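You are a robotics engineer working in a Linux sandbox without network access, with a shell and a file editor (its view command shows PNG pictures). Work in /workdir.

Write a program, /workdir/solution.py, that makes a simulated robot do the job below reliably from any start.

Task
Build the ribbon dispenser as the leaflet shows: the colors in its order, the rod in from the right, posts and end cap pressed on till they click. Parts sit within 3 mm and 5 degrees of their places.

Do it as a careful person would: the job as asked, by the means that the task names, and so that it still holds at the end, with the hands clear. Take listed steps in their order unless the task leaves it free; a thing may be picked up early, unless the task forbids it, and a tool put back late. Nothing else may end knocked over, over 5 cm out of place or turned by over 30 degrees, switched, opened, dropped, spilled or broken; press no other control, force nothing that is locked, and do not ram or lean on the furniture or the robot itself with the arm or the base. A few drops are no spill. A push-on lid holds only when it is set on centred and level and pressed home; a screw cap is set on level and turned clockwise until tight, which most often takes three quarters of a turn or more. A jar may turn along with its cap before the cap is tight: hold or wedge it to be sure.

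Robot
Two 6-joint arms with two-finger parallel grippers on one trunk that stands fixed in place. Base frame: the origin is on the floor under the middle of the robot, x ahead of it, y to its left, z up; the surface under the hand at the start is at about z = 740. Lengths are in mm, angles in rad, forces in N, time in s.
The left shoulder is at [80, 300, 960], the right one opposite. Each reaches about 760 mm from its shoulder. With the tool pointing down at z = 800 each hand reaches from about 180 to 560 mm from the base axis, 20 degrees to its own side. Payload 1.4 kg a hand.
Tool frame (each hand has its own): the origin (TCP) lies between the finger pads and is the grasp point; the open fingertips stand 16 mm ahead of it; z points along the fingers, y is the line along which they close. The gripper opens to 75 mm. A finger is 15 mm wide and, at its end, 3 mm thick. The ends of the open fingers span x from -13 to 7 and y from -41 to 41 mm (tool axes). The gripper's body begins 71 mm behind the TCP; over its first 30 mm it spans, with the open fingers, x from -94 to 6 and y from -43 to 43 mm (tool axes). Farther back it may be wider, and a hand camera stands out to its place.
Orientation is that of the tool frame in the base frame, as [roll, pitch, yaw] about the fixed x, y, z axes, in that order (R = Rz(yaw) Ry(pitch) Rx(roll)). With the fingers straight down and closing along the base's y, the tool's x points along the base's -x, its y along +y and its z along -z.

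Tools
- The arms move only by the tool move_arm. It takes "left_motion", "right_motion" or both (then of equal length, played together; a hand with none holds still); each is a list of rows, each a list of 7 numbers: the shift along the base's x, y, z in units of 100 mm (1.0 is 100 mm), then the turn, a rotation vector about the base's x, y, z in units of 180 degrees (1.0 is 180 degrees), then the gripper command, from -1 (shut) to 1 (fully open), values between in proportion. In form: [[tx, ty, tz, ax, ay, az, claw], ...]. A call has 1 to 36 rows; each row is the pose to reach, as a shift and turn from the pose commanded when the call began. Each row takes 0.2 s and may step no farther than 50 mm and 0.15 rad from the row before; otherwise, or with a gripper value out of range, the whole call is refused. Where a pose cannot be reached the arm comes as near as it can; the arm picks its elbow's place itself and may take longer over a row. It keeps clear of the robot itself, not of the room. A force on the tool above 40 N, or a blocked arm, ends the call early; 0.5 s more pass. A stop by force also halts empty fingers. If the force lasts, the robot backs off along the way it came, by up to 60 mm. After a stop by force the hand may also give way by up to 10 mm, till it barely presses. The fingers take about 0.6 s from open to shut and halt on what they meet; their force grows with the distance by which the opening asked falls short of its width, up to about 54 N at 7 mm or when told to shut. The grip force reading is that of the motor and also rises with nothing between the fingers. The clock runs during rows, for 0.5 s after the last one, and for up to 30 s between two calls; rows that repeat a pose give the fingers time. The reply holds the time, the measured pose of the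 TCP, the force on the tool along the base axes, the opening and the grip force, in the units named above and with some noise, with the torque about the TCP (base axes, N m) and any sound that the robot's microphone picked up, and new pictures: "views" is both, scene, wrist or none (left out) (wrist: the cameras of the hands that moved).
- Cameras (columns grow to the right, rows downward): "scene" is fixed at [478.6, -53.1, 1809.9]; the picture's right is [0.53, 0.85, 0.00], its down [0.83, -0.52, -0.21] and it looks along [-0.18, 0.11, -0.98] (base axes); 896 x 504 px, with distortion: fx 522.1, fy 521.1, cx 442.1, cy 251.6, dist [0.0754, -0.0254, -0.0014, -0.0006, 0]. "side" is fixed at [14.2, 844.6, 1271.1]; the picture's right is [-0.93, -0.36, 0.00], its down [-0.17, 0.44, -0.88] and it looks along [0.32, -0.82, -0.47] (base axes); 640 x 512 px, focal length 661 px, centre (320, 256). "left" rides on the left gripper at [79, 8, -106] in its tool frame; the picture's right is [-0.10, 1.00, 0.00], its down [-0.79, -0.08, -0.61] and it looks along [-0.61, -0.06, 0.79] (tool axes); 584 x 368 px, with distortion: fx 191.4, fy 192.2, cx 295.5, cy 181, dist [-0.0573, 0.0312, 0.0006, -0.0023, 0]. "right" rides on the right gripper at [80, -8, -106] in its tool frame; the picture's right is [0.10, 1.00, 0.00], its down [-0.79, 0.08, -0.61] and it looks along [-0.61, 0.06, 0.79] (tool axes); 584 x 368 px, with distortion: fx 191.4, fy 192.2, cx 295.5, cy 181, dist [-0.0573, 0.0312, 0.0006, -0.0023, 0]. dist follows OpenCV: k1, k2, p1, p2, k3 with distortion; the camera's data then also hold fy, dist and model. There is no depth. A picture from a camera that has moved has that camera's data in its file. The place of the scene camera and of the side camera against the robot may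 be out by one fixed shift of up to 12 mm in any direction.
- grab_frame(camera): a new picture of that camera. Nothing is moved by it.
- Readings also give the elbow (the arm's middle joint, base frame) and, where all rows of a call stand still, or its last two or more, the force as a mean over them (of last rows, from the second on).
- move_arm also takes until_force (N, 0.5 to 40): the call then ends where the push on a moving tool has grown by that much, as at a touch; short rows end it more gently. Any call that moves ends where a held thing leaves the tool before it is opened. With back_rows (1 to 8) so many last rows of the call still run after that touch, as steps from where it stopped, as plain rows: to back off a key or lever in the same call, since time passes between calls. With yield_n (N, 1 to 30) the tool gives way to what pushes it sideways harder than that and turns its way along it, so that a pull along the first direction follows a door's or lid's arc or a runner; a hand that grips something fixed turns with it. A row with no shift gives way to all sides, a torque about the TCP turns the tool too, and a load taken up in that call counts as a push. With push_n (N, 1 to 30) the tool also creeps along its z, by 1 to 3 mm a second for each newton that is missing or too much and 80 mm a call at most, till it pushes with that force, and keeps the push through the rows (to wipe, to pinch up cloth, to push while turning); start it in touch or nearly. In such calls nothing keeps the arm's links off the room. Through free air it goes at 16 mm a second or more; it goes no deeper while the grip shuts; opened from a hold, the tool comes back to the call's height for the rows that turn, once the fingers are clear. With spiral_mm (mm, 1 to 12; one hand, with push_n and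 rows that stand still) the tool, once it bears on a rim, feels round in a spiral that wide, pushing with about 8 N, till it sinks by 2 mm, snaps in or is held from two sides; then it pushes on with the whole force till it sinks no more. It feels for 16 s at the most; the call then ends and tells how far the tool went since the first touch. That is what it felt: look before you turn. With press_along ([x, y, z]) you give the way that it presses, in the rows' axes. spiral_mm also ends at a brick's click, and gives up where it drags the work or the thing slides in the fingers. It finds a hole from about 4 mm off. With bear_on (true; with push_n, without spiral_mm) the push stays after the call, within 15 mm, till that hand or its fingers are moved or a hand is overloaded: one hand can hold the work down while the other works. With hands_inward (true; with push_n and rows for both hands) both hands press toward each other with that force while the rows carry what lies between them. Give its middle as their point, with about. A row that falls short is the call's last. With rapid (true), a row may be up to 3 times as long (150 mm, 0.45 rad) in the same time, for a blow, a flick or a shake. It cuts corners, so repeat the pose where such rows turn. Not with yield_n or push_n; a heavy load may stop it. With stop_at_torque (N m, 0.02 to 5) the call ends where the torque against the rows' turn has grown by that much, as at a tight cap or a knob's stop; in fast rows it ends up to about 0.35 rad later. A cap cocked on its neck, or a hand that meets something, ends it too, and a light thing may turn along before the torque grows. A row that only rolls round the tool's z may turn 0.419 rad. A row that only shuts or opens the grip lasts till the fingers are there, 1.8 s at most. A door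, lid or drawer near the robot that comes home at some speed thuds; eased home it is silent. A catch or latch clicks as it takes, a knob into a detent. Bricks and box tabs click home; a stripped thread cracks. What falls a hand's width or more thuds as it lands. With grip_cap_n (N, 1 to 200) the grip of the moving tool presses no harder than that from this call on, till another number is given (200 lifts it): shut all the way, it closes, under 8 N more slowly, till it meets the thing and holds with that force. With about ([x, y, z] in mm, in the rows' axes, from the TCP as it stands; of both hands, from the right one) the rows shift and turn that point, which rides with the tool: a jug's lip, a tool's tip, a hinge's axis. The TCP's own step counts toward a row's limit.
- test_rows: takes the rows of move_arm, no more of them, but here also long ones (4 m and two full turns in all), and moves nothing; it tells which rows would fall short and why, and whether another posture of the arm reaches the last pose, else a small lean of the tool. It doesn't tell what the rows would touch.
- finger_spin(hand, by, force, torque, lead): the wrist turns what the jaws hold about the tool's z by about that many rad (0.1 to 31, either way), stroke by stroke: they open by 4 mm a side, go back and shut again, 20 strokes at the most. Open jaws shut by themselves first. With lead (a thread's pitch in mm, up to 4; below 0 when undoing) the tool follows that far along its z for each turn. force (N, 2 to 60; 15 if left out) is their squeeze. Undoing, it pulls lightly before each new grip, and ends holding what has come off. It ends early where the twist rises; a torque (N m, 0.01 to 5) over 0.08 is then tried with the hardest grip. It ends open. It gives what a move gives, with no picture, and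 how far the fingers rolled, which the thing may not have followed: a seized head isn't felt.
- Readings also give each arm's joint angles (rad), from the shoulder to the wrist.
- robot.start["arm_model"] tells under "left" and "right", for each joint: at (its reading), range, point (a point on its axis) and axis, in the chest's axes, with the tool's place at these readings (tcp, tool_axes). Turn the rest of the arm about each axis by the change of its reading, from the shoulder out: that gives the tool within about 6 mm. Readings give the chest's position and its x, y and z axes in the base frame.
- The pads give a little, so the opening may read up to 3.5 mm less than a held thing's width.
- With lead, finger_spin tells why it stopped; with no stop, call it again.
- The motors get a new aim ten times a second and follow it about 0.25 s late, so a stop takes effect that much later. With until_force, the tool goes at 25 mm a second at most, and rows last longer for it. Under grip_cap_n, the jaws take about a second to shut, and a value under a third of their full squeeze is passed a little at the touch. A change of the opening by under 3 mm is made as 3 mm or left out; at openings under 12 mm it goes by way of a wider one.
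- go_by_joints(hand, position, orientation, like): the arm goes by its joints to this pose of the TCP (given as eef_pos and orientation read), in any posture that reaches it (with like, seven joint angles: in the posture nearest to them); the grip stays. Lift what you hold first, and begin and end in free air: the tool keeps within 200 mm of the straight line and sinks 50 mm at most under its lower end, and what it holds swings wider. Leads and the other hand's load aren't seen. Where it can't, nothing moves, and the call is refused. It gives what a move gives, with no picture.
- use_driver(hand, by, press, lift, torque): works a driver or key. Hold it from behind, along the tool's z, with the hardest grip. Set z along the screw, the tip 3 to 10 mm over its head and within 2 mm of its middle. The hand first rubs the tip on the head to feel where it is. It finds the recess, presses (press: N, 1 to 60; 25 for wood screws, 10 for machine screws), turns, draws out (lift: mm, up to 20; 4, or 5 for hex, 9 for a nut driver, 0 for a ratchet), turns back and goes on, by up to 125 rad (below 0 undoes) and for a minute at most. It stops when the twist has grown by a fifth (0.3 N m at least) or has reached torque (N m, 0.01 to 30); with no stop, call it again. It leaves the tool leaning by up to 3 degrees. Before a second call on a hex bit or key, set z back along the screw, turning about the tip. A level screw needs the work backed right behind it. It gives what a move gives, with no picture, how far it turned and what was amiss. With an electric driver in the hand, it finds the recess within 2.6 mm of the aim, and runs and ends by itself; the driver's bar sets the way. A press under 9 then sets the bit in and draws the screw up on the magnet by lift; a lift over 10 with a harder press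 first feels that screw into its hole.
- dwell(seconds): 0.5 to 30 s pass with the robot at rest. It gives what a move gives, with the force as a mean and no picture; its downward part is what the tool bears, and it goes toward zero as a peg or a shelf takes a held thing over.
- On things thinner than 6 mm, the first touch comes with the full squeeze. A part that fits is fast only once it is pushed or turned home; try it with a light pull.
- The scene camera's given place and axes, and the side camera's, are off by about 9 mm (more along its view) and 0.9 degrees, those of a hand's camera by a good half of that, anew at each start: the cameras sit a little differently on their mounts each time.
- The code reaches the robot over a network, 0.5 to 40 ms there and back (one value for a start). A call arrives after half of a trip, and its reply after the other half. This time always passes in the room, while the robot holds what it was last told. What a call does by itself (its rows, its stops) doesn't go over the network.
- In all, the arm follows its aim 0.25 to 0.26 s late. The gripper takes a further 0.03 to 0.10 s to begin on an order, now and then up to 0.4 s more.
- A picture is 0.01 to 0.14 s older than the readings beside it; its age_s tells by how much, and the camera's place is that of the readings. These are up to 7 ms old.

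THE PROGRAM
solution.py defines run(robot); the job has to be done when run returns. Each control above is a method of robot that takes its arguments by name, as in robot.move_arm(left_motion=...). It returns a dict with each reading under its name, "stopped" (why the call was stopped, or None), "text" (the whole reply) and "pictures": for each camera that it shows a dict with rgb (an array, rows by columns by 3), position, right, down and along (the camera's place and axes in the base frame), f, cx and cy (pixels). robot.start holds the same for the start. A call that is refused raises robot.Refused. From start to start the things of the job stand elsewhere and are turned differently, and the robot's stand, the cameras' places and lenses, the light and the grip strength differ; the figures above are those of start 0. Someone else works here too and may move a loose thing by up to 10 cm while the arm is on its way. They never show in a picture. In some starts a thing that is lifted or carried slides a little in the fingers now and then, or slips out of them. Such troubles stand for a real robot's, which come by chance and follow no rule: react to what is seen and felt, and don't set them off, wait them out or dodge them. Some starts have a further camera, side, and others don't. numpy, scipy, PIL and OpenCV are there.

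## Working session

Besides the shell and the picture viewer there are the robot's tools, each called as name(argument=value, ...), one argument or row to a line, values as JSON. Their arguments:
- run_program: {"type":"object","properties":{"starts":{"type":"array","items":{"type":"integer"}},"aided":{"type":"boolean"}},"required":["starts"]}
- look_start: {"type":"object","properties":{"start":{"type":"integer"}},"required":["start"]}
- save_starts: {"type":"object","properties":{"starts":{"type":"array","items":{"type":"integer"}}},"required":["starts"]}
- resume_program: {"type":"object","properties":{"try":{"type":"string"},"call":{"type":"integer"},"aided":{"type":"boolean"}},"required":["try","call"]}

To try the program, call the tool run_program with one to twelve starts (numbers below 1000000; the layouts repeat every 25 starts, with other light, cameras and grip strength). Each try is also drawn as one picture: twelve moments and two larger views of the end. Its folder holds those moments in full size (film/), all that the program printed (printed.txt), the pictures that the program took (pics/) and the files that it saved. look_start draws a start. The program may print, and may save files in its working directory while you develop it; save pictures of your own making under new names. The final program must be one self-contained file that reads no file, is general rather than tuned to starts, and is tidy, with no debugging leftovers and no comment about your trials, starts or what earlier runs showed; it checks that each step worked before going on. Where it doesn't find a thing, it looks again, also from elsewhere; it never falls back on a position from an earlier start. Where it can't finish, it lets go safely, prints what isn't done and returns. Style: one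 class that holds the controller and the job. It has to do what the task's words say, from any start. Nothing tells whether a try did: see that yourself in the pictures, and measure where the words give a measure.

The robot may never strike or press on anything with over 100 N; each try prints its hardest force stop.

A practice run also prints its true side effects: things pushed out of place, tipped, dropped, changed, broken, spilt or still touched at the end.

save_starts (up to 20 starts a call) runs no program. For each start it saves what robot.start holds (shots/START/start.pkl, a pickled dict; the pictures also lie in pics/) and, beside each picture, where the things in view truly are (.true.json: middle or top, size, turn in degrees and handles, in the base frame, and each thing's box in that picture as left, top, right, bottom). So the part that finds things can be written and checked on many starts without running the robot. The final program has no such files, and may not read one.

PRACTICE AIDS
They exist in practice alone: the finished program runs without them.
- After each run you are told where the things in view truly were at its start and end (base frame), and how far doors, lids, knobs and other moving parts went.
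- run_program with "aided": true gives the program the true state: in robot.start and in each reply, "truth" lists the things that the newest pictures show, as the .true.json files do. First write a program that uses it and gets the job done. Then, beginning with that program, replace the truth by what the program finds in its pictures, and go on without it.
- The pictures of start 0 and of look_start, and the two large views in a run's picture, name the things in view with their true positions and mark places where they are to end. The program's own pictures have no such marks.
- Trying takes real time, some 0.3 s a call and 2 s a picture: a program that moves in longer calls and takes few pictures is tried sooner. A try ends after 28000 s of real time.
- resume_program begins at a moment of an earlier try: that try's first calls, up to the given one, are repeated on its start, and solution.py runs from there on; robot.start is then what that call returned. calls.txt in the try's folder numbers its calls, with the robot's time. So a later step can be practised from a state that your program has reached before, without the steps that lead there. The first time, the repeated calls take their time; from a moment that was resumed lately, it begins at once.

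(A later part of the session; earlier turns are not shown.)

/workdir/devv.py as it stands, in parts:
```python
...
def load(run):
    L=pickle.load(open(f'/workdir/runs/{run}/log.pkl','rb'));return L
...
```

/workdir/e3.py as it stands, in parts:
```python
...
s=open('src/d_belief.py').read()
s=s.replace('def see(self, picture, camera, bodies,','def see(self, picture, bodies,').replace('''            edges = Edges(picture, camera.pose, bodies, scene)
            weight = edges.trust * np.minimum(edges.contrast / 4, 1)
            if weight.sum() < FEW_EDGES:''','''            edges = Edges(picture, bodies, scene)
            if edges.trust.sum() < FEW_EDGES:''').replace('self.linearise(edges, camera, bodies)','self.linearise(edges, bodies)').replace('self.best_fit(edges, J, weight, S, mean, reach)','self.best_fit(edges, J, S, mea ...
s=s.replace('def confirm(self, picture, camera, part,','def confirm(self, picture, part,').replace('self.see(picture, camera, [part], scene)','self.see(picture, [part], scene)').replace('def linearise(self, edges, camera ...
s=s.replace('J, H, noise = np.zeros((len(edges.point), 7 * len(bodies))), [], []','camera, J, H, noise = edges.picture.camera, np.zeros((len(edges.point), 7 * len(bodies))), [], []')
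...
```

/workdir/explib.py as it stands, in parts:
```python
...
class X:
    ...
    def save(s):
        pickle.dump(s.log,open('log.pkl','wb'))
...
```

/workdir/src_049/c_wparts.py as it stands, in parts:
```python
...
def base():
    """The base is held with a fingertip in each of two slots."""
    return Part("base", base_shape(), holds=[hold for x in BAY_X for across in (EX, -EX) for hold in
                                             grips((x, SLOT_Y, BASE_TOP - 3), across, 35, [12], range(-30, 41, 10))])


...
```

run_program(
  starts=[110,111,112,113,114,115,116,117,118,119,120,121],
)

```text
start 110: the program ran to its end; ended at 954 s after 521 calls; force stops 0; side effects: none; picture: runs/049_start110/film.png
truly, at the start (base frame, mm): dispenser base middle [481.0, 60.0, 758.0], turned 23.0 degrees; white divider middle [345.0, 468.0, 779.0], turned -89.0 degrees; white divider middle [345.0, 422.0, 779.0], turned -89.0 degrees; white divider middle [346.0, 376.0, 779.0], turned -89.0 degrees; white divider middle [347.0, 330.0, 779.0], turned -89.0 degrees; white divider middle [348.0, 284.0, 779.0], turned -89.0 degrees; pink ribbon spool middle [462.0, 346.0, 776.0], turned 1.0 degrees; green ribbon spool middle [463.0, 282.0, 776.0], turned 1.0 degrees; yellow ribbon spool middle [460.0, 474.0, 776.0], turned 1.0 degrees; purple ribbon spool middle [461.0, 410.0, 776.0], turned 1.0 degrees; spool rod middle [566.0, -215.0, 764.0], turned 178.0 degrees; dark guide bar middle [500.0, -211.0, 760.0], turned -92.0 degrees; rod end cap middle [421.0, -282.0, 759.0], turned -3.0 degrees; brass guide post middle [429.0, -150.0, 756.0], turned 23.0 degrees; brass guide post middle [422.0, -217.0, 756.0], turned -40.0 degrees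; spool board middle [401.0, 377.0, 750.0], turned -89.0 degrees
truly, at the end (base frame, mm): dispenser base middle [364.0, 63.0, 758.0], turned -88.0 degrees; white divider middle [386.0, -21.0, 785.0], turned -88.0 degrees; white divider middle [385.0, 21.0, 785.0], turned -88.0 degrees; white divider middle [383.0, 63.0, 785.0], turned -88.0 degrees; white divider middle [382.0, 105.0, 785.0], turned -88.0 degrees; white divider middle [381.0, 147.0, 785.0], turned -88.0 degrees; pink ribbon spool middle [382.0, 126.0, 794.0], turned -178.0 degrees; green ribbon spool middle [383.0, 84.0, 794.0], turned -178.0 degrees; yellow ribbon spool middle [385.0, 43.0, 794.0], turned -178.0 degrees; purple ribbon spool middle [386.0, 1.0, 794.0], turned 2.0 degrees; spool rod middle [384.0, 63.0, 794.0], turned -178.0 degrees; dark guide bar middle [316.0, 61.0, 791.0], turned -88.0 degrees; rod end cap middle [380.0, 164.0, 794.0], turned 2.0 degrees; brass guide post middle [319.0, -23.0, 781.0], turned -45.0 degrees; brass guide post middle [313.0, 145.0, 781.0], turned 173.0 degrees; spool board middle [401.0, 377.0, 750.0], turned -89.0 degrees
The dispenser is built.

start 111: the program ran to its end; ended at 640 s after 368 calls; force stops 0; side effects: none; picture: runs/049_start111/film.png
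truly, at the start (base frame, mm): dispenser base middle [463.0, -60.0, 758.0], turned -17.0 degrees; white divider middle [385.0, 345.0, 779.0], turned -93.0 degrees; white divider middle [383.0, 299.0, 779.0], turned -93.0 degrees; white divider middle [380.0, 253.0, 779.0], turned -93.0 degrees; white divider middle [378.0, 207.0, 779.0], turned -93.0 degrees; white divider middle [376.0, 161.0, 779.0], turned -93.0 degrees; pink ribbon spool middle [494.0, 215.0, 776.0], turned -3.0 degrees; green ribbon spool middle [491.0, 151.0, 776.0], turned -3.0 degrees; yellow ribbon spool middle [501.0, 343.0, 776.0], turned -3.0 degrees; purple ribbon spool middle [498.0, 279.0, 776.0], turned -3.0 degrees; spool rod middle [601.0, -323.0, 764.0], turned 177.0 degrees; dark guide bar middle [536.0, -319.0, 760.0], turned -93.0 degrees; rod end cap middle [457.0, -390.0, 759.0], turned -3.0 degrees; brass guide post middle [454.0, -219.0, 756.0], turned -9.0 degrees; brass guide post middle [471.0, -278.0, 756.0], turned -116.0 degrees; rod board middle [531.0, -318.0, 752.0], turned -93.0 degrees
truly, at the end (base frame, mm): dispenser base middle [375.0, -22.0, 758.0], turned -91.0 degrees; white divider middle [393.0, -106.0, 785.0], turned -91.0 degrees; white divider middle [394.0, -65.0, 785.0], turned -91.0 degrees; white divider middle [394.0, -23.0, 785.0], turned -91.0 degrees; white divider middle [395.0, 19.0, 785.0], turned -91.0 degrees; white divider middle [397.0, 61.0, 785.0], turned -91.0 degrees; pink ribbon spool middle [395.0, 41.0, 794.0], turned -1.0 degrees; green ribbon spool middle [394.0, -2.0, 794.0], turned -1.0 degrees; yellow ribbon spool middle [394.0, -43.0, 794.0], turned -1.0 degrees; purple ribbon spool middle [394.0, -84.0, 794.0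], turned -1.0 degrees; spool rod middle [394.0, -22.0, 794.0], turned 179.0 degrees; dark guide bar middle [326.0, -21.0, 791.0], turned 89.0 degrees; rod end cap middle [397.0, 79.0, 794.0], turned 179.0 degrees; brass guide post middle [325.0, -105.0, 781.0], turned -83.0 degrees; brass guide post middle [329.0, 63.0, 781.0], turned 72.0 degrees; rod board middle [529.0, -319.0, 752.0], turned -93.0 degrees
The dispenser is built.

start 112: the program ran to its end; ended at 839 s after 460 calls; force stops 0; side effects: none; picture: runs/049_start112/film.png
truly, at the start (base frame, mm): dispenser base middle [348.0, 60.0, 758.0], turned 133.0 degrees; white divider middle [322.0, 479.0, 779.0], turned -86.0 degrees; white divider middle [325.0, 433.0, 779.0], turned -86.0 degrees; white divider middle [328.0, 387.0, 779.0], turned -86.0 degrees; white divider middle [331.0, 342.0, 779.0], turned -86.0 degrees; white divider middle [334.0, 296.0, 779.0], turned -86.0 degrees; pink ribbon spool middle [446.0, 363.0, 776.0], turned 4.0 degrees; green ribbon spool middle [450.0, 299.0, 776.0], turned 4.0 degrees; yellow ribbon spool middle [437.0, 491.0, 776.0], turned 4.0 degrees; purple ribbon spool middle [442.0, 427.0, 776.0], turned 4.0 degrees; spool rod middle [488.0, -238.0, 764.0], turned -180.0 degrees; dark guide bar middle [422.0, -238.0, 760.0], turned -90.0 degrees; rod end cap middle [347.0, -313.0, 759.0], turned 0.0 degrees; brass guide post middle [347.0, -158.0, 763.0], turned 90.0 degrees; brass guide post middle [348.0, -198.0, 756.0], turned -162.0 degrees; spool board middle [383.0, 391.0, 750.0], turned -86.0 degrees
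truly, at the end (base frame, mm): dispenser base middle [395.0, 31.0, 758.0], turned -90.0 degrees; white divider middle [416.0, -52.0, 785.0], turned -90.0 degrees; white divider middle [416.0, -11.0, 785.0], turned -89.0 degrees; white divider middle [415.0, 32.0, 785.0], turned -89.0 degrees; white divider middle [415.0, 73.0, 785.0], turned -90.0 degrees; white divider middle [415.0, 115.0, 785.0], turned -90.0 degrees; pink ribbon spool middle [414.0, 95.0, 794.0], turned 0.0 degrees; green ribbon spool middle [415.0, 51.0, 794.0], turned 0.0 degrees; yellow ribbon spool middle [414.0, 10.0, 794.0], turned 0.0 degrees; purple ribbon spool middle [416.0, -31.0, 794.0], turned 0.0 degrees; spool rod middle [416.0, 32.0, 794.0], turned -180.0 degrees; dark guide bar middle [347.0, 32.0, 791.0], turned -89.0 degrees; rod end cap middle [415.0, 133.0, 794.0], turned 0.0 degrees; brass guide post middle [348.0, -53.0, 781.0], turned -83.0 degrees; brass guide post middle [347.0, 115.0, 781.0], turned -98.0 degrees; spool board middle [383.0, 391.0, 750.0], turned -86.0 degrees
The dispenser is built.

start 113: the program ran to its end; ended at 821 s after 462 calls; force stops 0; side effects: none; picture: runs/049_start113/film.png
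truly, at the start (base frame, mm): dispenser base middle [448.0, -2.0, 758.0], turned 16.0 degrees; white divider middle [346.0, 361.0, 779.0], turned -81.0 degrees; white divider middle [353.0, 316.0, 779.0], turned -81.0 degrees; white divider middle [361.0, 271.0, 779.0], turned -81.0 degrees; white divider middle [368.0, 225.0, 779.0], turned -81.0 degrees; white divider middle [375.0, 180.0, 779.0], turned -81.0 degrees; pink ribbon spool middle [480.0, 258.0, 776.0], turned 9.0 degrees; green ribbon spool middle [490.0, 195.0, 776.0], turned 9.0 degrees; yellow ribbon spool middle [459.0, 384.0, 776.0], turned 9.0 degrees; purple ribbon spool middle [470.0, 321.0, 776.0], turned 9.0 degrees; spool rod middle [549.0, -317.0, 764.0], turned -174.0 degrees; dark guide bar middle [484.0, -322.0, 760.0], turned -84.0 degrees; rod end cap middle [416.0, -404.0, 759.0], turned 5.0 degrees; brass guide post middle [375.0, -221.0, 756.0], turned 133.0 degrees; brass guide post middle [429.0, -279.0, 756.0], turned 164.0 degrees; spool board middle [415.0, 279.0, 750.0], turned -81.0 degrees
truly, at the end (base frame, mm): dispenser base middle [388.0, -1.0, 758.0], turned -89.0 degrees; white divider middle [409.0, -85.0, 785.0], turned -89.0 degrees; white divider middle [409.0, -42.0, 785.0], turned -89.0 degrees; white divider middle [408.0, -1.0, 785.0], turned -89.0 degrees; white divider middle [407.0, 41.0, 785.0], turned -89.0 degrees; white divider middle [407.0, 83.0, 785.0], turned -89.0 degrees; pink ribbon spool middle [407.0, 63.0, 794.0], turned 1.0 degrees; green ribbon spool middle [409.0, 22.0, 794.0], turned -179.0 degrees; yellow ribbon spool middle [408.0, -20.0, 794.0], turned 1.0 degrees; purple ribbon spool middle [409.0, -62.0, 794.0], turned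 1.0 degrees; spool rod middle [408.0, -2.0, 794.0], turned -179.0 degrees; dark guide bar middle [340.0, -1.0, 791.0], turned 91.0 degrees; rod end cap middle [406.0, 99.0, 794.0], turned -179.0 degrees; brass guide post middle [341.0, -85.0, 781.0], turned -20.0 degrees; brass guide post middle [340.0, 83.0, 781.0], turned 86.0 degrees; rod board middle [479.0, -323.0, 752.0], turned -84.0 degrees
The dispenser is built.

start 114: the program ran to its end; ended at 730 s after 394 calls; force stops 0; side effects: none; picture: runs/049_start114/film.png
truly, at the start (base frame, mm): dispenser base middle [331.0, 151.0, 758.0], turned -159.0 degrees; white divider middle [259.0, 568.0, 779.0], turned -82.0 degrees; white divider middle [265.0, 522.0, 779.0], turned -82.0 degrees; white divider middle [271.0, 477.0, 779.0], turned -82.0 degrees; white divider middle [277.0, 431.0, 779.0], turned -82.0 degrees; white divider middle [284.0, 386.0, 779.0], turned -82.0 degrees; pink ribbon spool middle [390.0, 461.0, 776.0], turned 8.0 degrees; green ribbon spool middle [399.0, 397.0, 776.0], turned 8.0 degrees; yellow ribbon spool middle [373.0, 587.0, 776.0], turned 8.0 degrees; purple ribbon spool middle [382.0, 524.0, 776.0], turned 8.0 degrees; spool rod middle [436.0, -111.0, 764.0], turned 180.0 degrees; dark guide bar middle [370.0, -109.0, 760.0], turned -90.0 degrees; rod end cap middle [294.0, -184.0, 759.0], turned 0.0 degrees; brass guide post middle [276.0, 0.0, 756.0], turned -153.0 degrees; brass guide post middle [323.0, -65.0, 756.0], turned -90.0 degrees; rod board middle [365.0, -109.0, 752.0], turned -90.0 degrees
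truly, at the end (base frame, mm): dispenser base middle [402.0, 163.0, 758.0], turned -94.0 degrees; white divider middle [416.0, 78.0, 785.0], turned -94.0 degrees; white divider middle [419.0, 119.0, 785.0], turned -94.0 degrees; white divider middle [422.0, 161.0, 785.0], turned -94.0 degrees; white divider middle [425.0, 203.0, 785.0], turned -94.0 degrees; white divider middle [428.0, 245.0, 785.0], turned -94.0 degrees; pink ribbon spool middle [426.0, 224.0, 794.0], turned -4.0 degrees; green ribbon spool middle [423.0, 181.0, 794.0], turned -4.0 degrees; yellow ribbon spool middle [421.0, 142.0, 794.0], turned 176.0 degrees; purple ribbon spool middle [418.0, 100.0, 794.0], turned -4.0 degrees; spool rod middle [421.0, 161.0, 794.0], turned 176.0 degrees; dark guide bar middle [355.0, 166.0, 791.0], turned -94.0 degrees; rod end cap middle [428.0, 262.0, 794.0], turned -4.0 degrees; brass guide post middle [360.0, 250.0, 781.0], turned -13.0 degrees; brass guide post middle [349.0, 82.0, 781.0], turned -66.0 degrees; spool board middle [326.0, 484.0, 750.0], turned -82.0 degrees
The dispenser is built.

start 115: the program ran to its end; ended at 721 s after 390 calls; force stops 0; side effects: none; picture: runs/049_start115/film.png
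truly, at the start (base frame, mm): dispenser base middle [414.0, 189.0, 758.0], turned 26.0 degrees; white divider middle [350.0, 543.0, 779.0], turned -74.0 degrees; white divider middle [363.0, 498.0, 779.0], turned -74.0 degrees; white divider middle [376.0, 454.0, 779.0], turned -74.0 degrees; white divider middle [388.0, 410.0, 779.0], turned -74.0 degrees; white divider middle [401.0, 366.0, 779.0], turned -74.0 degrees; pink ribbon spool middle [496.0, 455.0, 776.0], turned 16.0 degrees; green ribbon spool middle [514.0, 394.0, 776.0], turned 16.0 degrees; yellow ribbon spool middle [461.0, 578.0, 776.0], turned 16.0 degrees; purple ribbon spool middle [478.0, 517.0, 776.0], turned 16.0 degrees; spool rod middle [535.0, -89.0, 764.0], turned -162.0 degrees; dark guide bar middle [473.0, -108.0, 760.0], turned -72.0 degrees; rod end cap middle [424.0, -203.0, 759.0], turned 18.0 degrees; brass guide post middle [400.0, -38.0, 756.0], turned -95.0 degrees; brass guide post middle [432.0, -93.0, 756.0], turned 48.0 degrees; spool board middle [429.0, 469.0, 750.0], turned -74.0 degrees
truly, at the end (base frame, mm): dispenser base middle [367.0, 139.0, 758.0], turned -88.0 degrees; white divider middle [390.0, 56.0, 785.0], turned -88.0 degrees; white divider middle [388.0, 97.0, 785.0], turned -88.0 degrees; white divider middle [386.0, 139.0, 785.0], turned -88.0 degrees; white divider middle [385.0, 182.0, 785.0], turned -88.0 degrees; white divider middle [383.0, 223.0, 785.0], turned -88.0 degrees; pink ribbon spool middle [385.0, 203.0, 794.0], turned -178.0 degrees; green ribbon spool middle [386.0, 161.0, 794.0], turned -178.0 degrees; yellow ribbon spool middle [387.0, 118.0, 794.0], turned -178.0 degrees; purple ribbon spool middle [389.0, 77.0, 794.0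], turned -178.0 degrees; spool rod middle [386.0, 139.0, 794.0], turned -177.0 degrees; dark guide bar middle [319.0, 137.0, 791.0], turned -88.0 degrees; rod end cap middle [382.0, 240.0, 794.0], turned 3.0 degrees; brass guide post middle [322.0, 53.0, 781.0], turned -63.0 degrees; brass guide post middle [316.0, 221.0, 781.0], turned -129.0 degrees; spool board middle [429.0, 469.0, 750.0], turned -74.0 degrees
Not done: purple spool

start 116: the program ran to its end; ended at 687 s after 392 calls; force stops 0; side effects: none; picture: runs/049_start116/film.png
truly, at the start (base frame, mm): dispenser base middle [355.0, -37.0, 758.0], turned 67.0 degrees; white divider middle [335.0, 377.0, 779.0], turned -97.0 degrees; white divider middle [330.0, 331.0, 779.0], turned -97.0 degrees; white divider middle [325.0, 285.0, 779.0], turned -97.0 degrees; white divider middle [319.0, 239.0, 779.0], turned -97.0 degrees; white divider middle [314.0, 194.0, 779.0], turned -97.0 degrees; pink ribbon spool middle [436.0, 240.0, 776.0], turned -7.0 degrees; green ribbon spool middle [429.0, 176.0, 776.0], turned -7.0 degrees; yellow ribbon spool middle [451.0, 367.0, 776.0], turned -7.0 degrees; purple ribbon spool middle [443.0, 304.0, 776.0], turned -7.0 degrees; spool rod middle [482.0, -331.0, 764.0], turned 173.0 degrees; dark guide bar middle [418.0, -322.0, 760.0], turned -97.0 degrees; rod end cap middle [333.0, -387.0, 759.0], turned -7.0 degrees; brass guide post middle [353.0, -233.0, 763.0], turned 83.0 degrees; brass guide post middle [346.0, -269.0, 756.0], turned 125.0 degrees; spool board middle [379.0, 279.0, 750.0], turned -97.0 degrees
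truly, at the end (base frame, mm): dispenser base middle [384.0, -2.0, 758.0], turned -91.0 degrees; white divider middle [403.0, -86.0, 785.0], turned -91.0 degrees; white divider middle [403.0, -44.0, 785.0], turned -91.0 degrees; white divider middle [404.0, -2.0, 785.0], turned -91.0 degrees; white divider middle [404.0, 40.0, 785.0], turned -91.0 degrees; white divider middle [405.0, 82.0, 785.0], turned -91.0 degrees; pink ribbon spool middle [405.0, 61.0, 794.0], turned -1.0 degrees; green ribbon spool middle [404.0, 20.0, 794.0], turned -1.0 degrees; yellow ribbon spool middle [404.0, -21.0, 794.0], turned -1.0 degrees; purple ribbon spool middle [402.0, -65.0, 794.0], turned -1.0 degrees; spool rod middle [403.0, -3.0, 794.0], turned 179.0 degrees; dark guide bar middle [336.0, -1.0, 791.0], turned -91.0 degrees; rod end cap middle [404.0, 98.0, 794.0], turned 179.0 degrees; brass guide post middle [335.0, -85.0, 781.0], turned 171.0 degrees; brass guide post middle [337.0, 83.0, 781.0], turned -79.0 degrees; rod board middle [411.0, -322.0, 752.0], turned -97.0 degrees
The dispenser is built.

start 117: the program ran to its end; ended at 739 s after 424 calls; force stops 0; side effects: none; picture: runs/049_start117/film.png
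truly, at the start (base frame, mm): dispenser base middle [563.0, 12.0, 758.0], turned -7.0 degrees; white divider middle [486.0, 416.0, 779.0], turned -99.0 degrees; white divider middle [479.0, 370.0, 779.0], turned -99.0 degrees; white divider middle [471.0, 325.0, 779.0], turned -99.0 degrees; white divider middle [464.0, 279.0, 779.0], turned -99.0 degrees; white divider middle [456.0, 234.0, 779.0], turned -99.0 degrees; pink ribbon spool middle [580.0, 274.0, 776.0], turned -9.0 degrees; green ribbon spool middle [570.0, 211.0, 776.0], turned -9.0 degrees; yellow ribbon spool middle [601.0, 401.0, 776.0], turned -9.0 degrees; purple ribbon spool middle [591.0, 337.0, 776.0], turned -9.0 degrees; spool rod middle [627.0, -227.0, 764.0], turned -157.0 degrees; dark guide bar middle [567.0, -251.0, 760.0], turned -67.0 degrees; rod end cap middle [526.0, -350.0, 759.0], turned 23.0 degrees; brass guide post middle [482.0, -249.0, 756.0], turned -42.0 degrees; brass guide post middle [534.0, -282.0, 756.0], turned -161.0 degrees; spool board middle [525.0, 316.0, 750.0], turned -99.0 degrees
truly, at the end (base frame, mm): dispenser base middle [464.0, 6.0, 758.0], turned -91.0 degrees; white divider middle [482.0, -79.0, 785.0], turned -91.0 degrees; white divider middle [483.0, -37.0, 785.0], turned -91.0 degrees; white divider middle [483.0, 6.0, 785.0], turned -90.0 degrees; white divider middle [483.0, 48.0, 785.0], turned -90.0 degrees; white divider middle [484.0, 89.0, 785.0], turned -90.0 degrees; pink ribbon spool middle [485.0, 70.0, 794.0], turned 180.0 degrees; green ribbon spool middle [483.0, 28.0, 794.0], turned -1.0 degrees; yellow ribbon spool middle [483.0, -14.0, 794.0], turned 179.0 degrees; purple ribbon spool middle [483.0, -55.0, 794.0],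 turned -1.0 degrees; spool rod middle [482.0, 5.0, 794.0], turned 179.0 degrees; dark guide bar middle [415.0, 7.0, 791.0], turned -91.0 degrees; rod end cap middle [483.0, 106.0, 794.0], turned 179.0 degrees; brass guide post middle [415.0, -78.0, 781.0], turned -168.0 degrees; brass guide post middle [416.0, 90.0, 781.0], turned -156.0 degrees; rod board middle [562.0, -253.0, 752.0], turned -67.0 degrees
The dispenser is built.

start 118: the program ran to its end; ended at 705 s after 381 calls; force stops 0; side effects: none; picture: runs/049_start118/film.png
truly, at the start (base frame, mm): dispenser base middle [470.0, 27.0, 758.0], turned -127.0 degrees; white divider middle [348.0, 429.0, 779.0], turned -91.0 degrees; white divider middle [347.0, 383.0, 779.0], turned -91.0 degrees; white divider middle [346.0, 337.0, 779.0], turned -91.0 degrees; white divider middle [345.0, 291.0, 779.0], turned -91.0 degrees; white divider middle [345.0, 245.0, 779.0], turned -91.0 degrees; pink ribbon spool middle [461.0, 303.0, 776.0], turned -1.0 degrees; green ribbon spool middle [460.0, 239.0, 776.0], turned -1.0 degrees; yellow ribbon spool middle [464.0, 431.0, 776.0], turned -1.0 degrees; purple ribbon spool middle [463.0, 367.0, 776.0], turned -1.0 degrees; spool rod middle [517.0, -287.0, 764.0], turned -169.0 degrees; dark guide bar middle [452.0, -298.0, 760.0], turned -79.0 degrees; rod end cap middle [392.0, -386.0, 759.0], turned 11.0 degrees; brass guide post middle [356.0, -252.0, 756.0], turned -33.0 degrees; brass guide post middle [370.0, -316.0, 756.0], turned -11.0 degrees; spool board middle [401.0, 336.0, 750.0], turned -91.0 degrees
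truly, at the end (base frame, mm): dispenser base middle [396.0, 12.0, 758.0], turned -90.0 degrees; white divider middle [415.0, -71.0, 785.0], turned -90.0 degrees; white divider middle [415.0, -31.0, 785.0], turned -90.0 degrees; white divider middle [415.0, 11.0, 785.0], turned -90.0 degrees; white divider middle [415.0, 53.0, 785.0], turned -90.0 degrees; white divider middle [415.0, 95.0, 785.0], turned -90.0 degrees; pink ribbon spool middle [416.0, 75.0, 794.0], turned 0.0 degrees; green ribbon spool middle [415.0, 33.0, 794.0], turned 0.0 degrees; yellow ribbon spool middle [417.0, -9.0, 794.0], turned -180.0 degrees; purple ribbon spool middle [416.0, -50.0, 794.0], turned 0.0 degrees; spool rod middle [414.0, 13.0, 794.0], turned -180.0 degrees; dark guide bar middle [348.0, 12.0, 791.0], turned 90.0 degrees; rod end cap middle [414.0, 114.0, 794.0], turned -1.0 degrees; brass guide post middle [348.0, -72.0, 781.0], turned -89.0 degrees; brass guide post middle [348.0, 96.0, 781.0], turned 42.0 degrees; rod board middle [448.0, -299.0, 752.0], turned -79.0 degrees
The dispenser is built.

start 119: the program ran to its end; ended at 685 s after 417 calls; force stops 0; side effects: none; picture: runs/049_start119/film.png
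truly, at the start (base frame, mm): dispenser base middle [536.0, 67.0, 758.0], turned 148.0 degrees; white divider middle [493.0, 458.0, 779.0], turned -98.0 degrees; white divider middle [487.0, 412.0, 779.0], turned -98.0 degrees; white divider middle [480.0, 367.0, 779.0], turned -98.0 degrees; white divider middle [473.0, 321.0, 779.0], turned -98.0 degrees; white divider middle [467.0, 276.0, 779.0], turned -98.0 degrees; pink ribbon spool middle [590.0, 318.0, 776.0], turned -8.0 degrees; green ribbon spool middle [581.0, 255.0, 776.0], turned -8.0 degrees; yellow ribbon spool middle [609.0, 445.0, 776.0], turned -8.0 degrees; purple ribbon spool middle [599.0, 382.0, 776.0], turned -8.0 degrees; spool rod middle [617.0, -220.0, 764.0], turned -171.0 degrees; dark guide bar middle [552.0, -229.0, 760.0], turned -81.0 degrees; rod end cap middle [490.0, -315.0, 759.0], turned 9.0 degrees; brass guide post middle [466.0, -162.0, 763.0], turned 99.0 degrees; brass guide post middle [477.0, -215.0, 756.0], turned 136.0 degrees; rod board middle [547.0, -230.0, 752.0], turned -81.0 degrees
truly, at the end (base frame, mm): dispenser base middle [470.0, 32.0, 758.0], turned -90.0 degrees; white divider middle [490.0, -52.0, 785.0], turned -90.0 degrees; white divider middle [489.0, -10.0, 785.0], turned -90.0 degrees; white divider middle [489.0, 32.0, 785.0], turned -90.0 degrees; white divider middle [489.0, 74.0, 785.0], turned -90.0 degrees; white divider middle [489.0, 115.0, 785.0], turned -90.0 degrees; pink ribbon spool middle [490.0, 95.0, 794.0], turned -180.0 degrees; green ribbon spool middle [489.0, 53.0, 794.0], turned 0.0 degrees; yellow ribbon spool middle [490.0, 12.0, 794.0], turned -180.0 degrees; purple ribbon spool middle [489.0, -30.0, 794.0],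 turned 0.0 degrees; spool rod middle [489.0, 31.0, 794.0], turned -180.0 degrees; dark guide bar middle [422.0, 33.0, 791.0], turned 90.0 degrees; rod end cap middle [488.0, 132.0, 794.0], turned -180.0 degrees; brass guide post middle [421.0, 116.0, 781.0], turned 112.0 degrees; brass guide post middle [422.0, -52.0, 781.0], turned -134.0 degrees; spool board middle [534.0, 359.0, 750.0], turned -98.0 degrees
The dispenser is built.

start 120: the program ran to its end; ended at 625 s after 349 calls; force stops 0; side effects: none; picture: runs/049_start120/film.png
truly, at the start (base frame, mm): dispenser base middle [471.0, 181.0, 758.0], turned 159.0 degrees; white divider middle [346.0, 575.0, 779.0], turned -81.0 degrees; white divider middle [354.0, 529.0, 779.0], turned -81.0 degrees; white divider middle [361.0, 484.0, 779.0], turned -81.0 degrees; white divider middle [369.0, 439.0, 779.0], turned -81.0 degrees; white divider middle [376.0, 393.0, 779.0], turned -81.0 degrees; pink ribbon spool middle [481.0, 471.0, 776.0], turned 9.0 degrees; green ribbon spool middle [491.0, 408.0, 776.0], turned 9.0 degrees; yellow ribbon spool middle [460.0, 598.0, 776.0], turned 9.0 degrees; purple ribbon spool middle [471.0, 534.0, 776.0], turned 9.0 degrees; spool rod middle [520.0, -130.0, 764.0], turned -172.0 degrees; dark guide bar middle [454.0, -138.0, 760.0], turned -82.0 degrees; rod end cap middle [390.0, -223.0, 759.0], turned 8.0 degrees; brass guide post middle [374.0, -100.0, 756.0], turned 174.0 degrees; brass guide post middle [402.0, -133.0, 756.0], turned 8.0 degrees; spool board middle [416.0, 493.0, 750.0], turned -81.0 degrees
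truly, at the end (base frame, mm): dispenser base middle [376.0, 123.0, 758.0], turned -89.0 degrees; white divider middle [397.0, 41.0, 785.0], turned -89.0 degrees; white divider middle [396.0, 82.0, 785.0], turned -89.0 degrees; white divider middle [395.0, 123.0, 785.0], turned -89.0 degrees; white divider middle [395.0, 166.0, 785.0], turned -89.0 degrees; white divider middle [394.0, 208.0, 785.0], turned -89.0 degrees; pink ribbon spool middle [395.0, 188.0, 794.0], turned -179.0 degrees; green ribbon spool middle [395.0, 146.0, 794.0], turned -179.0 degrees; yellow ribbon spool middle [396.0, 102.0, 794.0], turned -179.0 degrees; purple ribbon spool middle [397.0, 62.0, 794.0], turned -179.0 degrees; spool rod middle [395.0, 125.0, 794.0], turned -178.0 degrees; dark guide bar middle [328.0, 123.0, 791.0], turned -89.0 degrees; rod end cap middle [393.0, 226.0, 794.0], turned 0.0 degrees; brass guide post middle [329.0, 39.0, 781.0], turned 10.0 degrees; brass guide post middle [326.0, 207.0, 781.0], turned 0.0 degrees; spool board middle [416.0, 493.0, 750.0], turned -81.0 degrees
The dispenser is built.

start 121: the program ran to its end; ended at 752 s after 396 calls; force stops 0; side effects: none; picture: runs/049_start121/film.png
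truly, at the start (base frame, mm): dispenser base middle [399.0, -51.0, 758.0], turned -99.0 degrees; white divider middle [267.0, 356.0, 779.0], turned -91.0 degrees; white divider middle [266.0, 310.0, 779.0], turned -91.0 degrees; white divider middle [265.0, 264.0, 779.0], turned -91.0 degrees; white divider middle [264.0, 218.0, 779.0], turned -91.0 degrees; white divider middle [263.0, 172.0, 779.0], turned -91.0 degrees; pink ribbon spool middle [380.0, 230.0, 776.0], turned -1.0 degrees; green ribbon spool middle [379.0, 166.0, 776.0], turned -1.0 degrees; yellow ribbon spool middle [383.0, 358.0, 776.0], turned -1.0 degrees; purple ribbon spool middle [381.0, 294.0, 776.0], turned -1.0 degrees; spool rod middle [428.0, -318.0, 764.0], turned -177.0 degrees; dark guide bar middle [363.0, -321.0, 760.0], turned -87.0 degrees; rod end cap middle [292.0, -400.0, 759.0], turned 3.0 degrees; brass guide post middle [249.0, -243.0, 756.0], turned -162.0 degrees; brass guide post middle [302.0, -284.0, 756.0], turned -27.0 degrees; spool board middle [320.0, 263.0, 750.0], turned -91.0 degrees
truly, at the end (base frame, mm): dispenser base middle [399.0, -14.0, 758.0], turned -92.0 degrees; white divider middle [415.0, -98.0, 785.0], turned -93.0 degrees; white divider middle [417.0, -57.0, 785.0], turned -92.0 degrees; white divider middle [419.0, -15.0, 785.0], turned -92.0 degrees; white divider middle [421.0, 27.0, 785.0], turned -92.0 degrees; white divider middle [423.0, 69.0, 785.0], turned -92.0 degrees; pink ribbon spool middle [422.0, 50.0, 794.0], turned -2.0 degrees; green ribbon spool middle [420.0, 6.0, 794.0], turned -2.0 degrees; yellow ribbon spool middle [417.0, -34.0, 794.0], turned -2.0 degrees; purple ribbon spool middle [417.0, -77.0, 794.0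], turned -2.0 degrees; spool rod middle [418.0, -14.0, 794.0], turned -3.0 degrees; dark guide bar middle [351.0, -11.0, 791.0], turned 88.0 degrees; rod end cap middle [423.0, 87.0, 794.0], turned -3.0 degrees; brass guide post middle [355.0, 72.0, 781.0], turned 70.0 degrees; brass guide post middle [348.0, -95.0, 781.0], turned -81.0 degrees; rod board middle [358.0, -321.0, 752.0], turned -87.0 degrees
The dispenser is built.
```

```bash
cd /workdir && ls runs/049_start115 runs/049_start115/film; ls runs/049_start115/pics | tail -24; tail -50 runs/049_start115/calls.txt | cut -c1-160; cat off.py | head -40
```

```text
runs/049_start115:
calls.txt
film
film.png
pics
printed.txt
solution.py

runs/049_start115/film:
00_0s.png
01_37s.png
02_70s.png
03_95s.png
04_119s.png
05_150s.png
06_222s.png
07_284s.png
08_352s.png
09_456s.png
10_642s.png
11_721s.png
378_left.json
378_left.png
383_left.json
383_left.png
385_left.json
385_left.png
395_right.json
395_right.png
403_right.json
403_right.png
405_right.json
405_right.png
415_right.json
415_right.png
421_right.json
421_right.png
423_right.json
423_right.png
428_right.json
428_right.png
432_left.json
432_left.png
436_right.json
436_right.png
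341 621.5 s grab_frame
342 622.8 s move_arm
343 624.7 s move_arm
344 625.6 s move_arm
345 627.2 s move_arm
346 628.7 s move_arm
347 630.2 s move_arm
348 631.8 s move_arm
349 633.5 s move_arm
350 638.5 s move_arm
351 638.5 s grab_frame
352 640.6 s move_arm
353 641.7 s move_arm
354 642.9 s move_arm
355 647.1 s move_arm
356 654.9 s move_arm
357 657.8 s move_arm
358 657.8 s grab_frame
359 659.4 s move_arm
360 659.4 s grab_frame
361 661.5 s move_arm
362 662.5 s move_arm
363 664.0 s move_arm
364 665.5 s move_arm
365 667.1 s move_arm
366 668.6 s move_arm
367 669.7 s move_arm
368 671.5 s move_arm
369 674.9 s move_arm
370 675.0 s grab_frame
371 676.8 s move_arm
372 678.0 s move_arm
373 679.1 s move_arm
374 682.9 s move_arm
375 682.9 s grab_frame
376 684.4 s move_arm
377 684.4 s grab_frame
378 686.3 s move_arm
379 687.5 s move_arm
380 688.6 s move_arm
381 690.1 s move_arm
382 690.1 s grab_frame
383 696.0 s move_arm
384 703.8 s move_arm
385 705.3 s move_arm
386 705.3 s grab_frame
387 711.5 s move_arm
388 716.2 s move_arm
389 716.2 s grab_frame
390 720.9 s move_arm
"""offline: load a state pickle with the current code"""
import sys,types,pickle,os,glob,time
code=''.join(open(f).read() for f in sorted(glob.glob('/workdir/src/*.py')))
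m=types.ModuleType('<run_path>');exec(compile(code,'all.py','exec'),m.__dict__);sys.modules['<run_path>']=m
open('/workdir/all.py','w').write(code)
globals().update({k:v for k,v in m.__dict__.items() if not k.startswith('__')})
np.set_printoptions(precision=2,suppress=True,linewidth=170)
def nm(o):
    return '<%d %d %d|yaw %d lean %d side %d>'%(*o[:3,3],np.arctan2(-o[0,1],o[1,1])/DEG,np.arctan2(-o[2,0],-o[2,2])/DEG,np.arcsin(np.clip(o[2,1],-1,1))/DEG)
_x=open('/workdir/xlib.py').read();exec(_x[_x.index('def refresh'):_x.index('def run(')])
def load(path):
    x=Builder.__new__(Builder);d,n=pickle.load(open(path,'rb'));x.__dict__.update(d)
    refresh(x)
    old=[s.part for s in x.seats];x.order and x.lay_out()
    for s,p in zip(x.seats,old): s.part=p
    return x
import json
def pic(path,camera=None,hands=()):
    d=json.load(open(path+'.json'));d['rgb']=cv2.imread(path+'.png')[...,::-1];return Picture(d,camera,hands)
def nominal_mount(run,arm):
    """camera pose in the read tool frame"""
    import glob
    d=pickle.load(open('/workdir/shots/%d/start.pkl'%int(run.split('start')[1]),'rb'))
    T=frame(d[arm.name+'_eef_pos'],Rotation.from_euler('xyz',d[arm.name+'_orientation']).as_matrix())
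    return inv(T)@Picture(d['pictures'][arm.name]).pose
def pose_arm(x,run,arm,p):
    x.belief.moved(arm,joints(arm.side,p.pose@inv(nominal_mount(run,arm))))
def d6(d): return np.r_[d[:3],d[3:]/DEG]
def overlay(x,pic,out,k=2,bodies=None):
    sc=x.scene(pic);E=Edges(pic,bodies or [b for b in sc if b.state is not None and b not in x.arms and b is not x.leaflet],sc);E.search(3)
    im=cv2.resize(pic.rgb[...,::-1].astype(np.uint8),None,fx=k,fy=k,interpolation=cv2.INTER_CUBIC)
    o,s=E.match(np.zeros(len(E.pixel)),1.0)
    for p,ss in zip(E.pixel,s):
        q=(p+.5)*k-.5
        cv2.circle(im,tuple(np.round(q*16).astype(int)),14,(0,255,0) if ss>.5 else (0,200,255) if ss>.15 else (0,0,255),-1,cv2.LINE_AA,4)
    cv2.imwrite(out,im)
class Fake:
    def __init__(s,n): s.start=pickle.load(open('/workdir/shots/%d/start.pkl'%n,'rb'))
def snap(run,n,x=None):
    """builder as it was just after picture n was taken; picture; focus; truth"""
```

View /workdir/runs/049_start115/film.png

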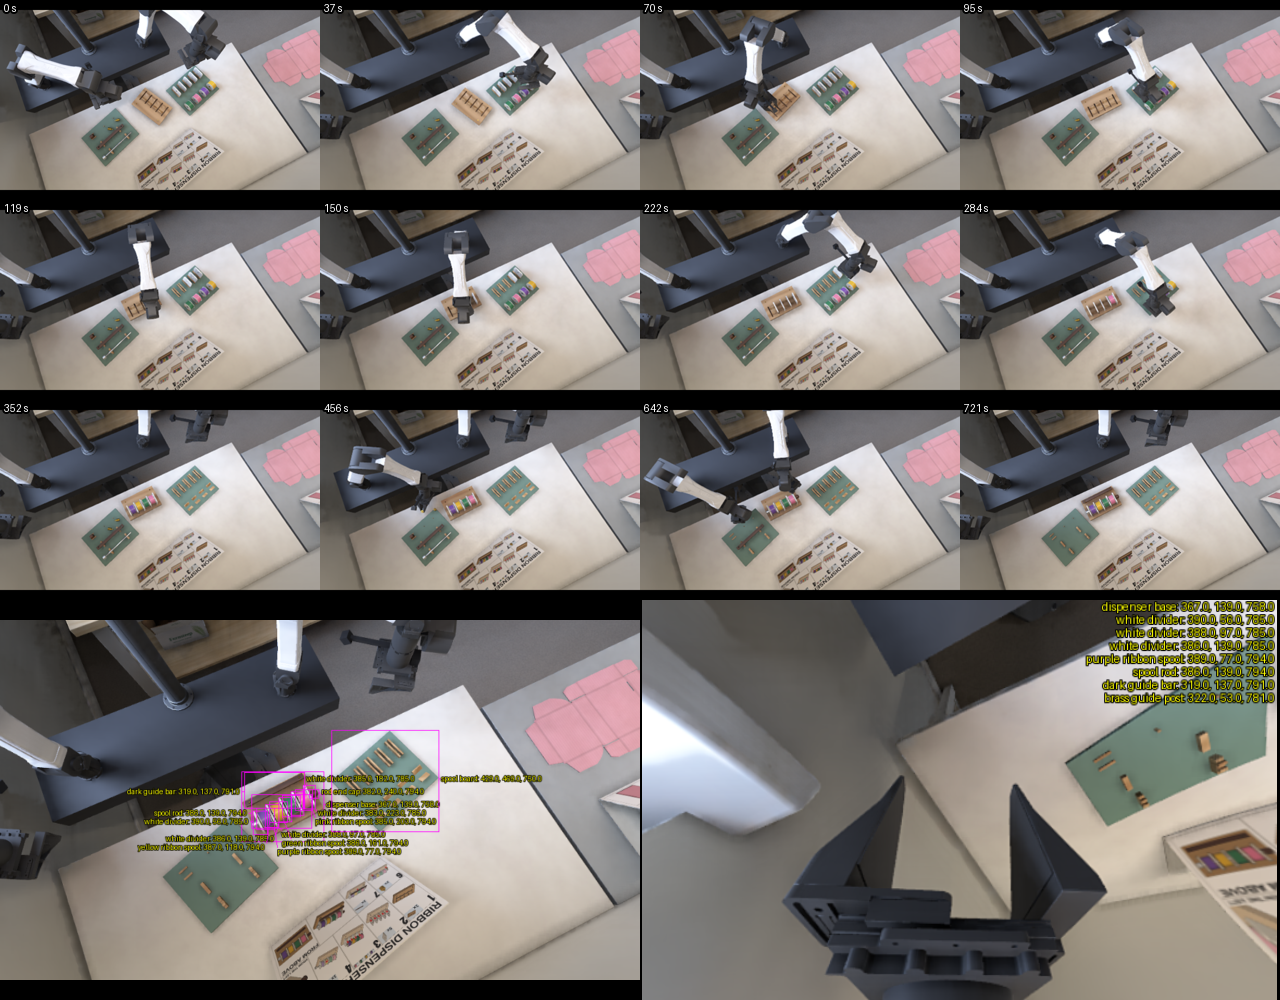

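```bash
cd /workdir && cat > meas049.py <<'E'
import numpy as np
# base(x,y,turn); dividers; spools pink,green,yellow,purple; rod; bar; cap; posts   (x,y,z,turn)
D={
110:((364,63,-88),[(386,-21,-88),(385,21,-88),(383,63,-88),(382,105,-88),(381,147,-88)],[(382,126,-178),(383,84,-178),(385,43,-178),(386,1,2)],(384,63,-178),(316,61,-88),(380,164,2),[(319,-23),(313,145)]),
111:((375,-22,-91),[(393,-106,-91),(394,-65,-91),(394,-23,-91),(395,19,-91),(397,61,-91)],[(395,41,-1),(394,-2,-1),(394,-43,-1),(394,-84,-1)],(394,-22,179),(326,-21,89),(397,79,179),[(325,-105),(329,63)]),
112:((395,31,-90),[(416,-52,-90),(416,-11,-89),(415,32,-89),(415,73,-90),(415,115,-90)],[(414,95,0),(415,51,0),(414,10,0),(416,-31,0)],(416,32,180),(347,32,-89),(415,133,0),[(348,-53),(347,115)]),
113:((388,-1,-89),[(409,-85,-89),(409,-42,-89),(408,-1,-89),(407,41,-89),(407,83,-89)],[(407,63,1),(409,22,1),(408,-20,1),(409,-62,1)],(408,-2,1),(340,-1,91),(406,99,1),[(341,-85),(340,83)]),
114:((402,163,-94),[(416,78,-94),(419,119,-94),(422,161,-94),(425,203,-94),(428,245,-94)],[(426,224,-4),(423,181,-4),(421,142,176),(418,100,-4)],(421,161,176),(355,166,-94),(428,262,-4),[(349,82),(360,250)]),
115:((367,139,-88),[(390,56,-88),(388,97,-88),(386,139,-88),(385,182,-88),(383,223,-88)],[(385,203,2),(386,161,2),(387,118,2),(389,77,2)],(386,139,3),(319,137,-88),(382,240,3),[(322,53),(316,221)]),
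116:((384,-2,-91),[(403,-86,-91),(403,-44,-91),(404,-2,-91),(404,40,-91),(405,82,-91)],[(405,61,-1),(404,20,-1),(404,-21,-1),(402,-65,-1)],(403,-3,179),(336,-1,-91),(404,98,179),[(335,-85),(337,83)]),
117:((464,6,-91),[(482,-79,-91),(483,-37,-91),(483,6,-90),(483,48,-90),(484,89,-90)],[(485,70,180),(483,28,-1),(483,-14,179),(483,-55,-1)],(482,5,179),(415,7,-91),(483,106,179),[(415,-78),(416,90)]),
118:((396,12,-90),[(415,-71,-90),(415,-31,-90),(415,11,-90),(415,53,-90),(415,95,-90)],[(416,75,0),(415,33,0),(417,-9,0),(416,-50,0)],(414,13,0),(348,12,90),(414,114,-1),[(348,-72),(348,96)]),
119:((470,32,-90),[(490,-52,-90),(489,-10,-90),(489,32,-90),(489,74,-90),(489,115,-90)],[(490,95,0),(489,53,0),(490,12,0),(489,-30,0)],(489,31,0),(422,33,90),(488,132,0),[(422,-52),(421,116)]),
120:((376,123,-89),[(397,41,-89),(396,82,-89),(395,123,-89),(395,166,-89),(394,208,-89)],[(395,188,1),(395,146,1),(396,102,1),(397,62,1)],(395,125,2),(328,123,-89),(393,226,0),[(329,39),(326,207)]),
121:((399,-14,-92),[(415,-98,-93),(417,-57,-92),(419,-15,-92),(421,27,-92),(423,69,-92)],[(422,50,-2),(420,6,-2),(417,-34,-2),(417,-77,-2)],(418,-14,-3),(351,-11,88),(423,87,-3),[(348,-95),(355,72)]),
}
for n,(b,dv,sp,rod,bar,cap,po) in D.items():
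    p=np.array(po,float); a=np.arctan2(*(p[0]-p[1])[::-1]); R=np.array([[np.cos(a),-np.sin(a)],[np.sin(a),np.cos(a)]])
    o=(np.array(b[:2])+2*(p.mean(0)+R@(0,48)))/3
    L=lambda q:R.T@(np.array(q[:2])-o)
    e=lambda qs,ws:[np.linalg.norm(L(q)-w) for q,w in zip(qs,ws)]
    t=max(abs((q[2]-b[2]+45)%90-45) for q in dv+sp+[rod,bar,cap])
    print(n,'div %.1f'%max(e(dv,[(x,20) for x in (84,42,0,-42,-84)])),'spools',np.round(e(sp,[(x,20) for x in (-63,-21,21,63)]),1),'rod',np.round(L(rod)-(0,20),1),'cap',np.round(L(cap)-(0,20),1),'bar %.1f'%e([bar],[(0,-48)])[0],'turn',t)
E
python3 meas049.py; for d in runs/049_start*; do echo $d joints $(grep -c go_by_joints $d/calls.txt) dwell $(grep -c dwell $d/calls.txt); done
python3 - <<'E'
import cv2,numpy as np
ims=[cv2.resize(cv2.imread('/workdir/runs/049_start115/pics/%s.png'%n),None,fx=1.5,fy=1.5) for n in ('432_left','436_right')]
cv2.imwrite('/tmp/v.png',np.vstack(ims))
E
```

```text
110 div 1.1 spools [0.6 0.6 0.5 0.5] rod [0.5 0. ] cap [-100.6   -0.4] bar 0.1 turn 0
111 div 1.1 spools [1.6 1.5 0.7 1.6] rod [-0.5 -1. ] cap [-101.6   -0.4] bar 1.0 turn 0
112 div 0.8 spools [1.2 1.3 1.5 0.7] rod [-0.7  0.7] cap [-101.7    0.3] bar 1.1 turn 1
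113 div 1.1 spools [1.2 1.9 1.8 1.7] rod [ 1.3 -0.3] cap [-99.7  -1.7] bar 0.3 turn 0
114 div 0.8 spools [0.6 1.7 1.4 1.3] rod [ 0.7 -1.2] cap [-100.6   -0.8] bar 0.6 turn 0
115 div 1.1 spools [0.6 0.5 0.9 0.5] rod [ 0.5 -1. ] cap [-100.6   -1.4] bar 0.1 turn 1
116 div 0.5 spools [0.3 1.  2.  1.2] rod [ 1.1 -1. ] cap [-99.9  -1.2] bar 0.1 turn 0
117 div 1.4 spools [1.6 1.5 1.4 2.3] rod [ 0.7 -1.7] cap [-100.3   -1.3] bar 1.1 turn 1
118 div 1.4 spools [0. 1. 1. 1.] rod [-1. -2.] cap [-102.   -2.] bar 0.0 turn 1
119 div 1.3 spools [0.8 0.6 0.7 1.2] rod [ 1.3 -0.7] cap [-99.7  -1.1] bar 1.1 turn 0
120 div 1.1 spools [1.2 1.1 0.9 1.1] rod [-1.1 -0.6] cap [-102.1   -0.8] bar 0.4 turn 1
121 div 0.9 spools [1.6 0.5 2.1 0.6] rod [-0.5 -1.3] cap [-101.6   -0.5] bar 0.7 turn 1
runs/049_start110 joints 14 dwell 4
runs/049_start111 joints 2 dwell 0
runs/049_start112 joints 8 dwell 3
runs/049_start113 joints 6 dwell 2
runs/049_start114 joints 2 dwell 0
runs/049_start115 joints 4 dwell 1
runs/049_start116 joints 2 dwell 0
runs/049_start117 joints 2 dwell 0
runs/049_start118 joints 2 dwell 0
runs/049_start119 joints 2 dwell 0
runs/049_start120 joints 2 dwell 0
runs/049_start121 joints 4 dwell 0
```

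View /tmp/v.png

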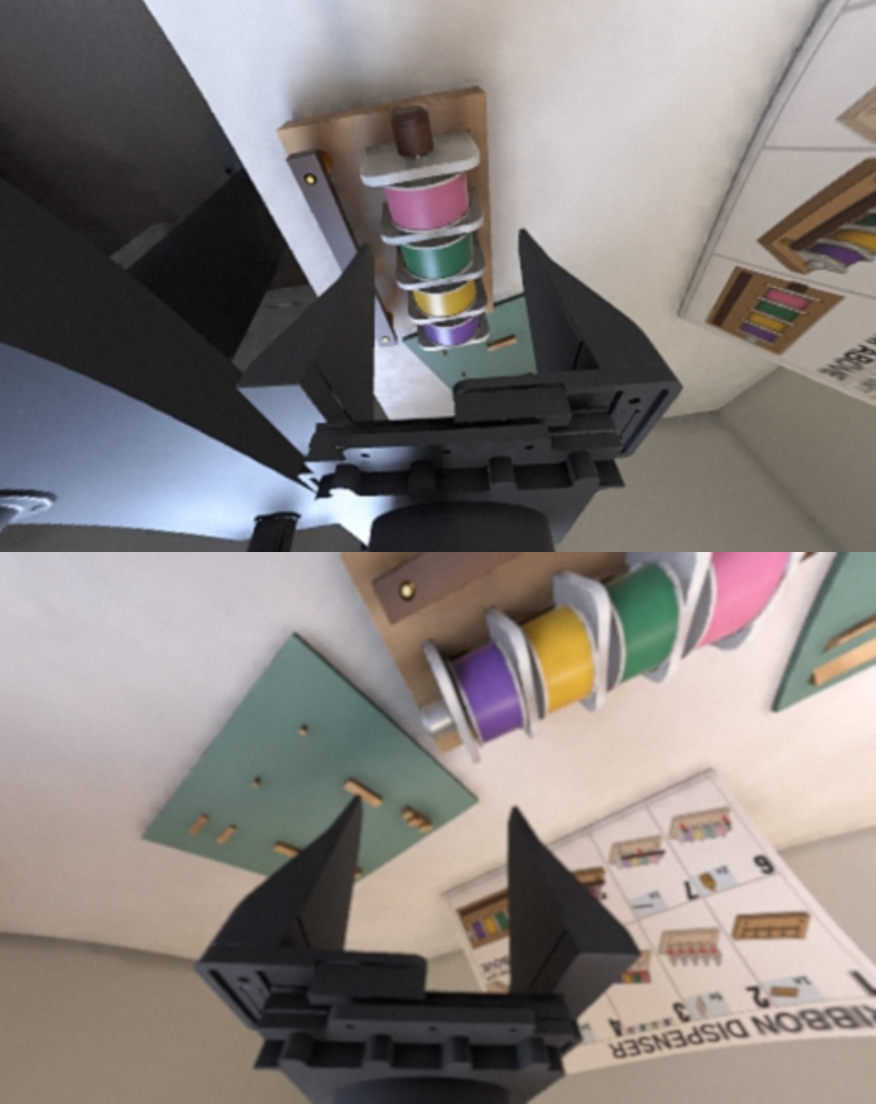

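```bash
cd /workdir && python3 - <<'E'
import glob,os,cv2,numpy as np
for n in (110,112,113,115,121):
    d='runs/049_start%d'%n
    calls=[l.split() for l in open(d+'/calls.txt') if l[0].isdigit()]
    pics=sorted(p for p in glob.glob(d+'/pics/*.png') if not os.path.basename(p).startswith('000'))
    g=[c for c in calls if c[3]=='grab_frame']
    print(n,len(g),len(pics),[(c[0],c[1],c[3][:5]) for c in calls[2:] if c[3] in('dwell','go_by_joints')])
    ev=[];last=-99
    for c in calls[2:]:
        if c[3] in('dwell','go_by_joints'):
            if int(c[0])-last>5: ev.append(int(c[0]))
            last=int(c[0])
    rows=[]
    for e in ev:
        k=sum(int(c[0])<e for c in g)
        row=[]
        for j in (k-1,k,k+1):
            im=cv2.resize(cv2.imread(pics[min(j,len(pics)-1)]),(468,295))
            cv2.putText(im,'%d ev%d call %s'%(n,e,g[min(j,len(g)-1)][0]),(5,18),0,0.55,(0,0,255),2)
            row.append(im)
        rows.append(np.hstack(row))
    np.save('/tmp/rows%d.npy'%n,np.vstack(rows))
cv2.imwrite('/tmp/v1.png',np.load('/tmp/rows110.npy'))
cv2.imwrite('/tmp/v2.png',np.vstack([np.load('/tmp/rows%d.npy'%n) for n in (112,)]))
cv2.imwrite('/tmp/v3.png',np.vstack([np.load('/tmp/rows%d.npy'%n) for n in (113,115,121)]))
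E
```

```text
110 113 113 [('325', '588.1', 'dwell'), ('327', '590.0', 'go_by'), ('329', '591.8', 'go_by'), ('347', '656.5', 'go_by'), ('349', '658.8', 'go_by'), ('355', '671.1', 'go_by'), ('357', '673.5', 'go_by'), ('404', '764.1', 'dwell'), ('408', '769.1', 'go_by'), ('410', '771.0', 'go_by'), ('421', '784.1', 'dwell'), ('425', '789.1', 'go_by'), ('427', '791.0', 'go_by'), ('435', '800.1', 'dwell'), ('439', '804.9', 'go_by'), ('441', '806.7', 'go_by')]
112 108 108 [('132', '200.2', 'dwell'), ('134', '202.1', 'go_by'), ('136', '204.0', 'go_by'), ('253', '393.2', 'dwell'), ('255', '395.1', 'go_by'), ('257', '397.2', 'go_by'), ('274', '450.4', 'dwell'), ('276', '452.3', 'go_by'), ('278', '454.6', 'go_by')]
113 104 104 [('195', '303.2', 'dwell'), ('197', '305.0', 'go_by'), ('199', '307.9', 'go_by'), ('215', '350.4', 'dwell'), ('217', '352.3', 'go_by'), ('219', '355.1', 'go_by')]
115 91 91 [('118', '187.8', 'dwell'), ('120', '189.7', 'go_by'), ('122', '191.6', 'go_by')]
121 92 92 [('82', '146.6', 'go_by'), ('84', '148.4', 'go_by')]
```

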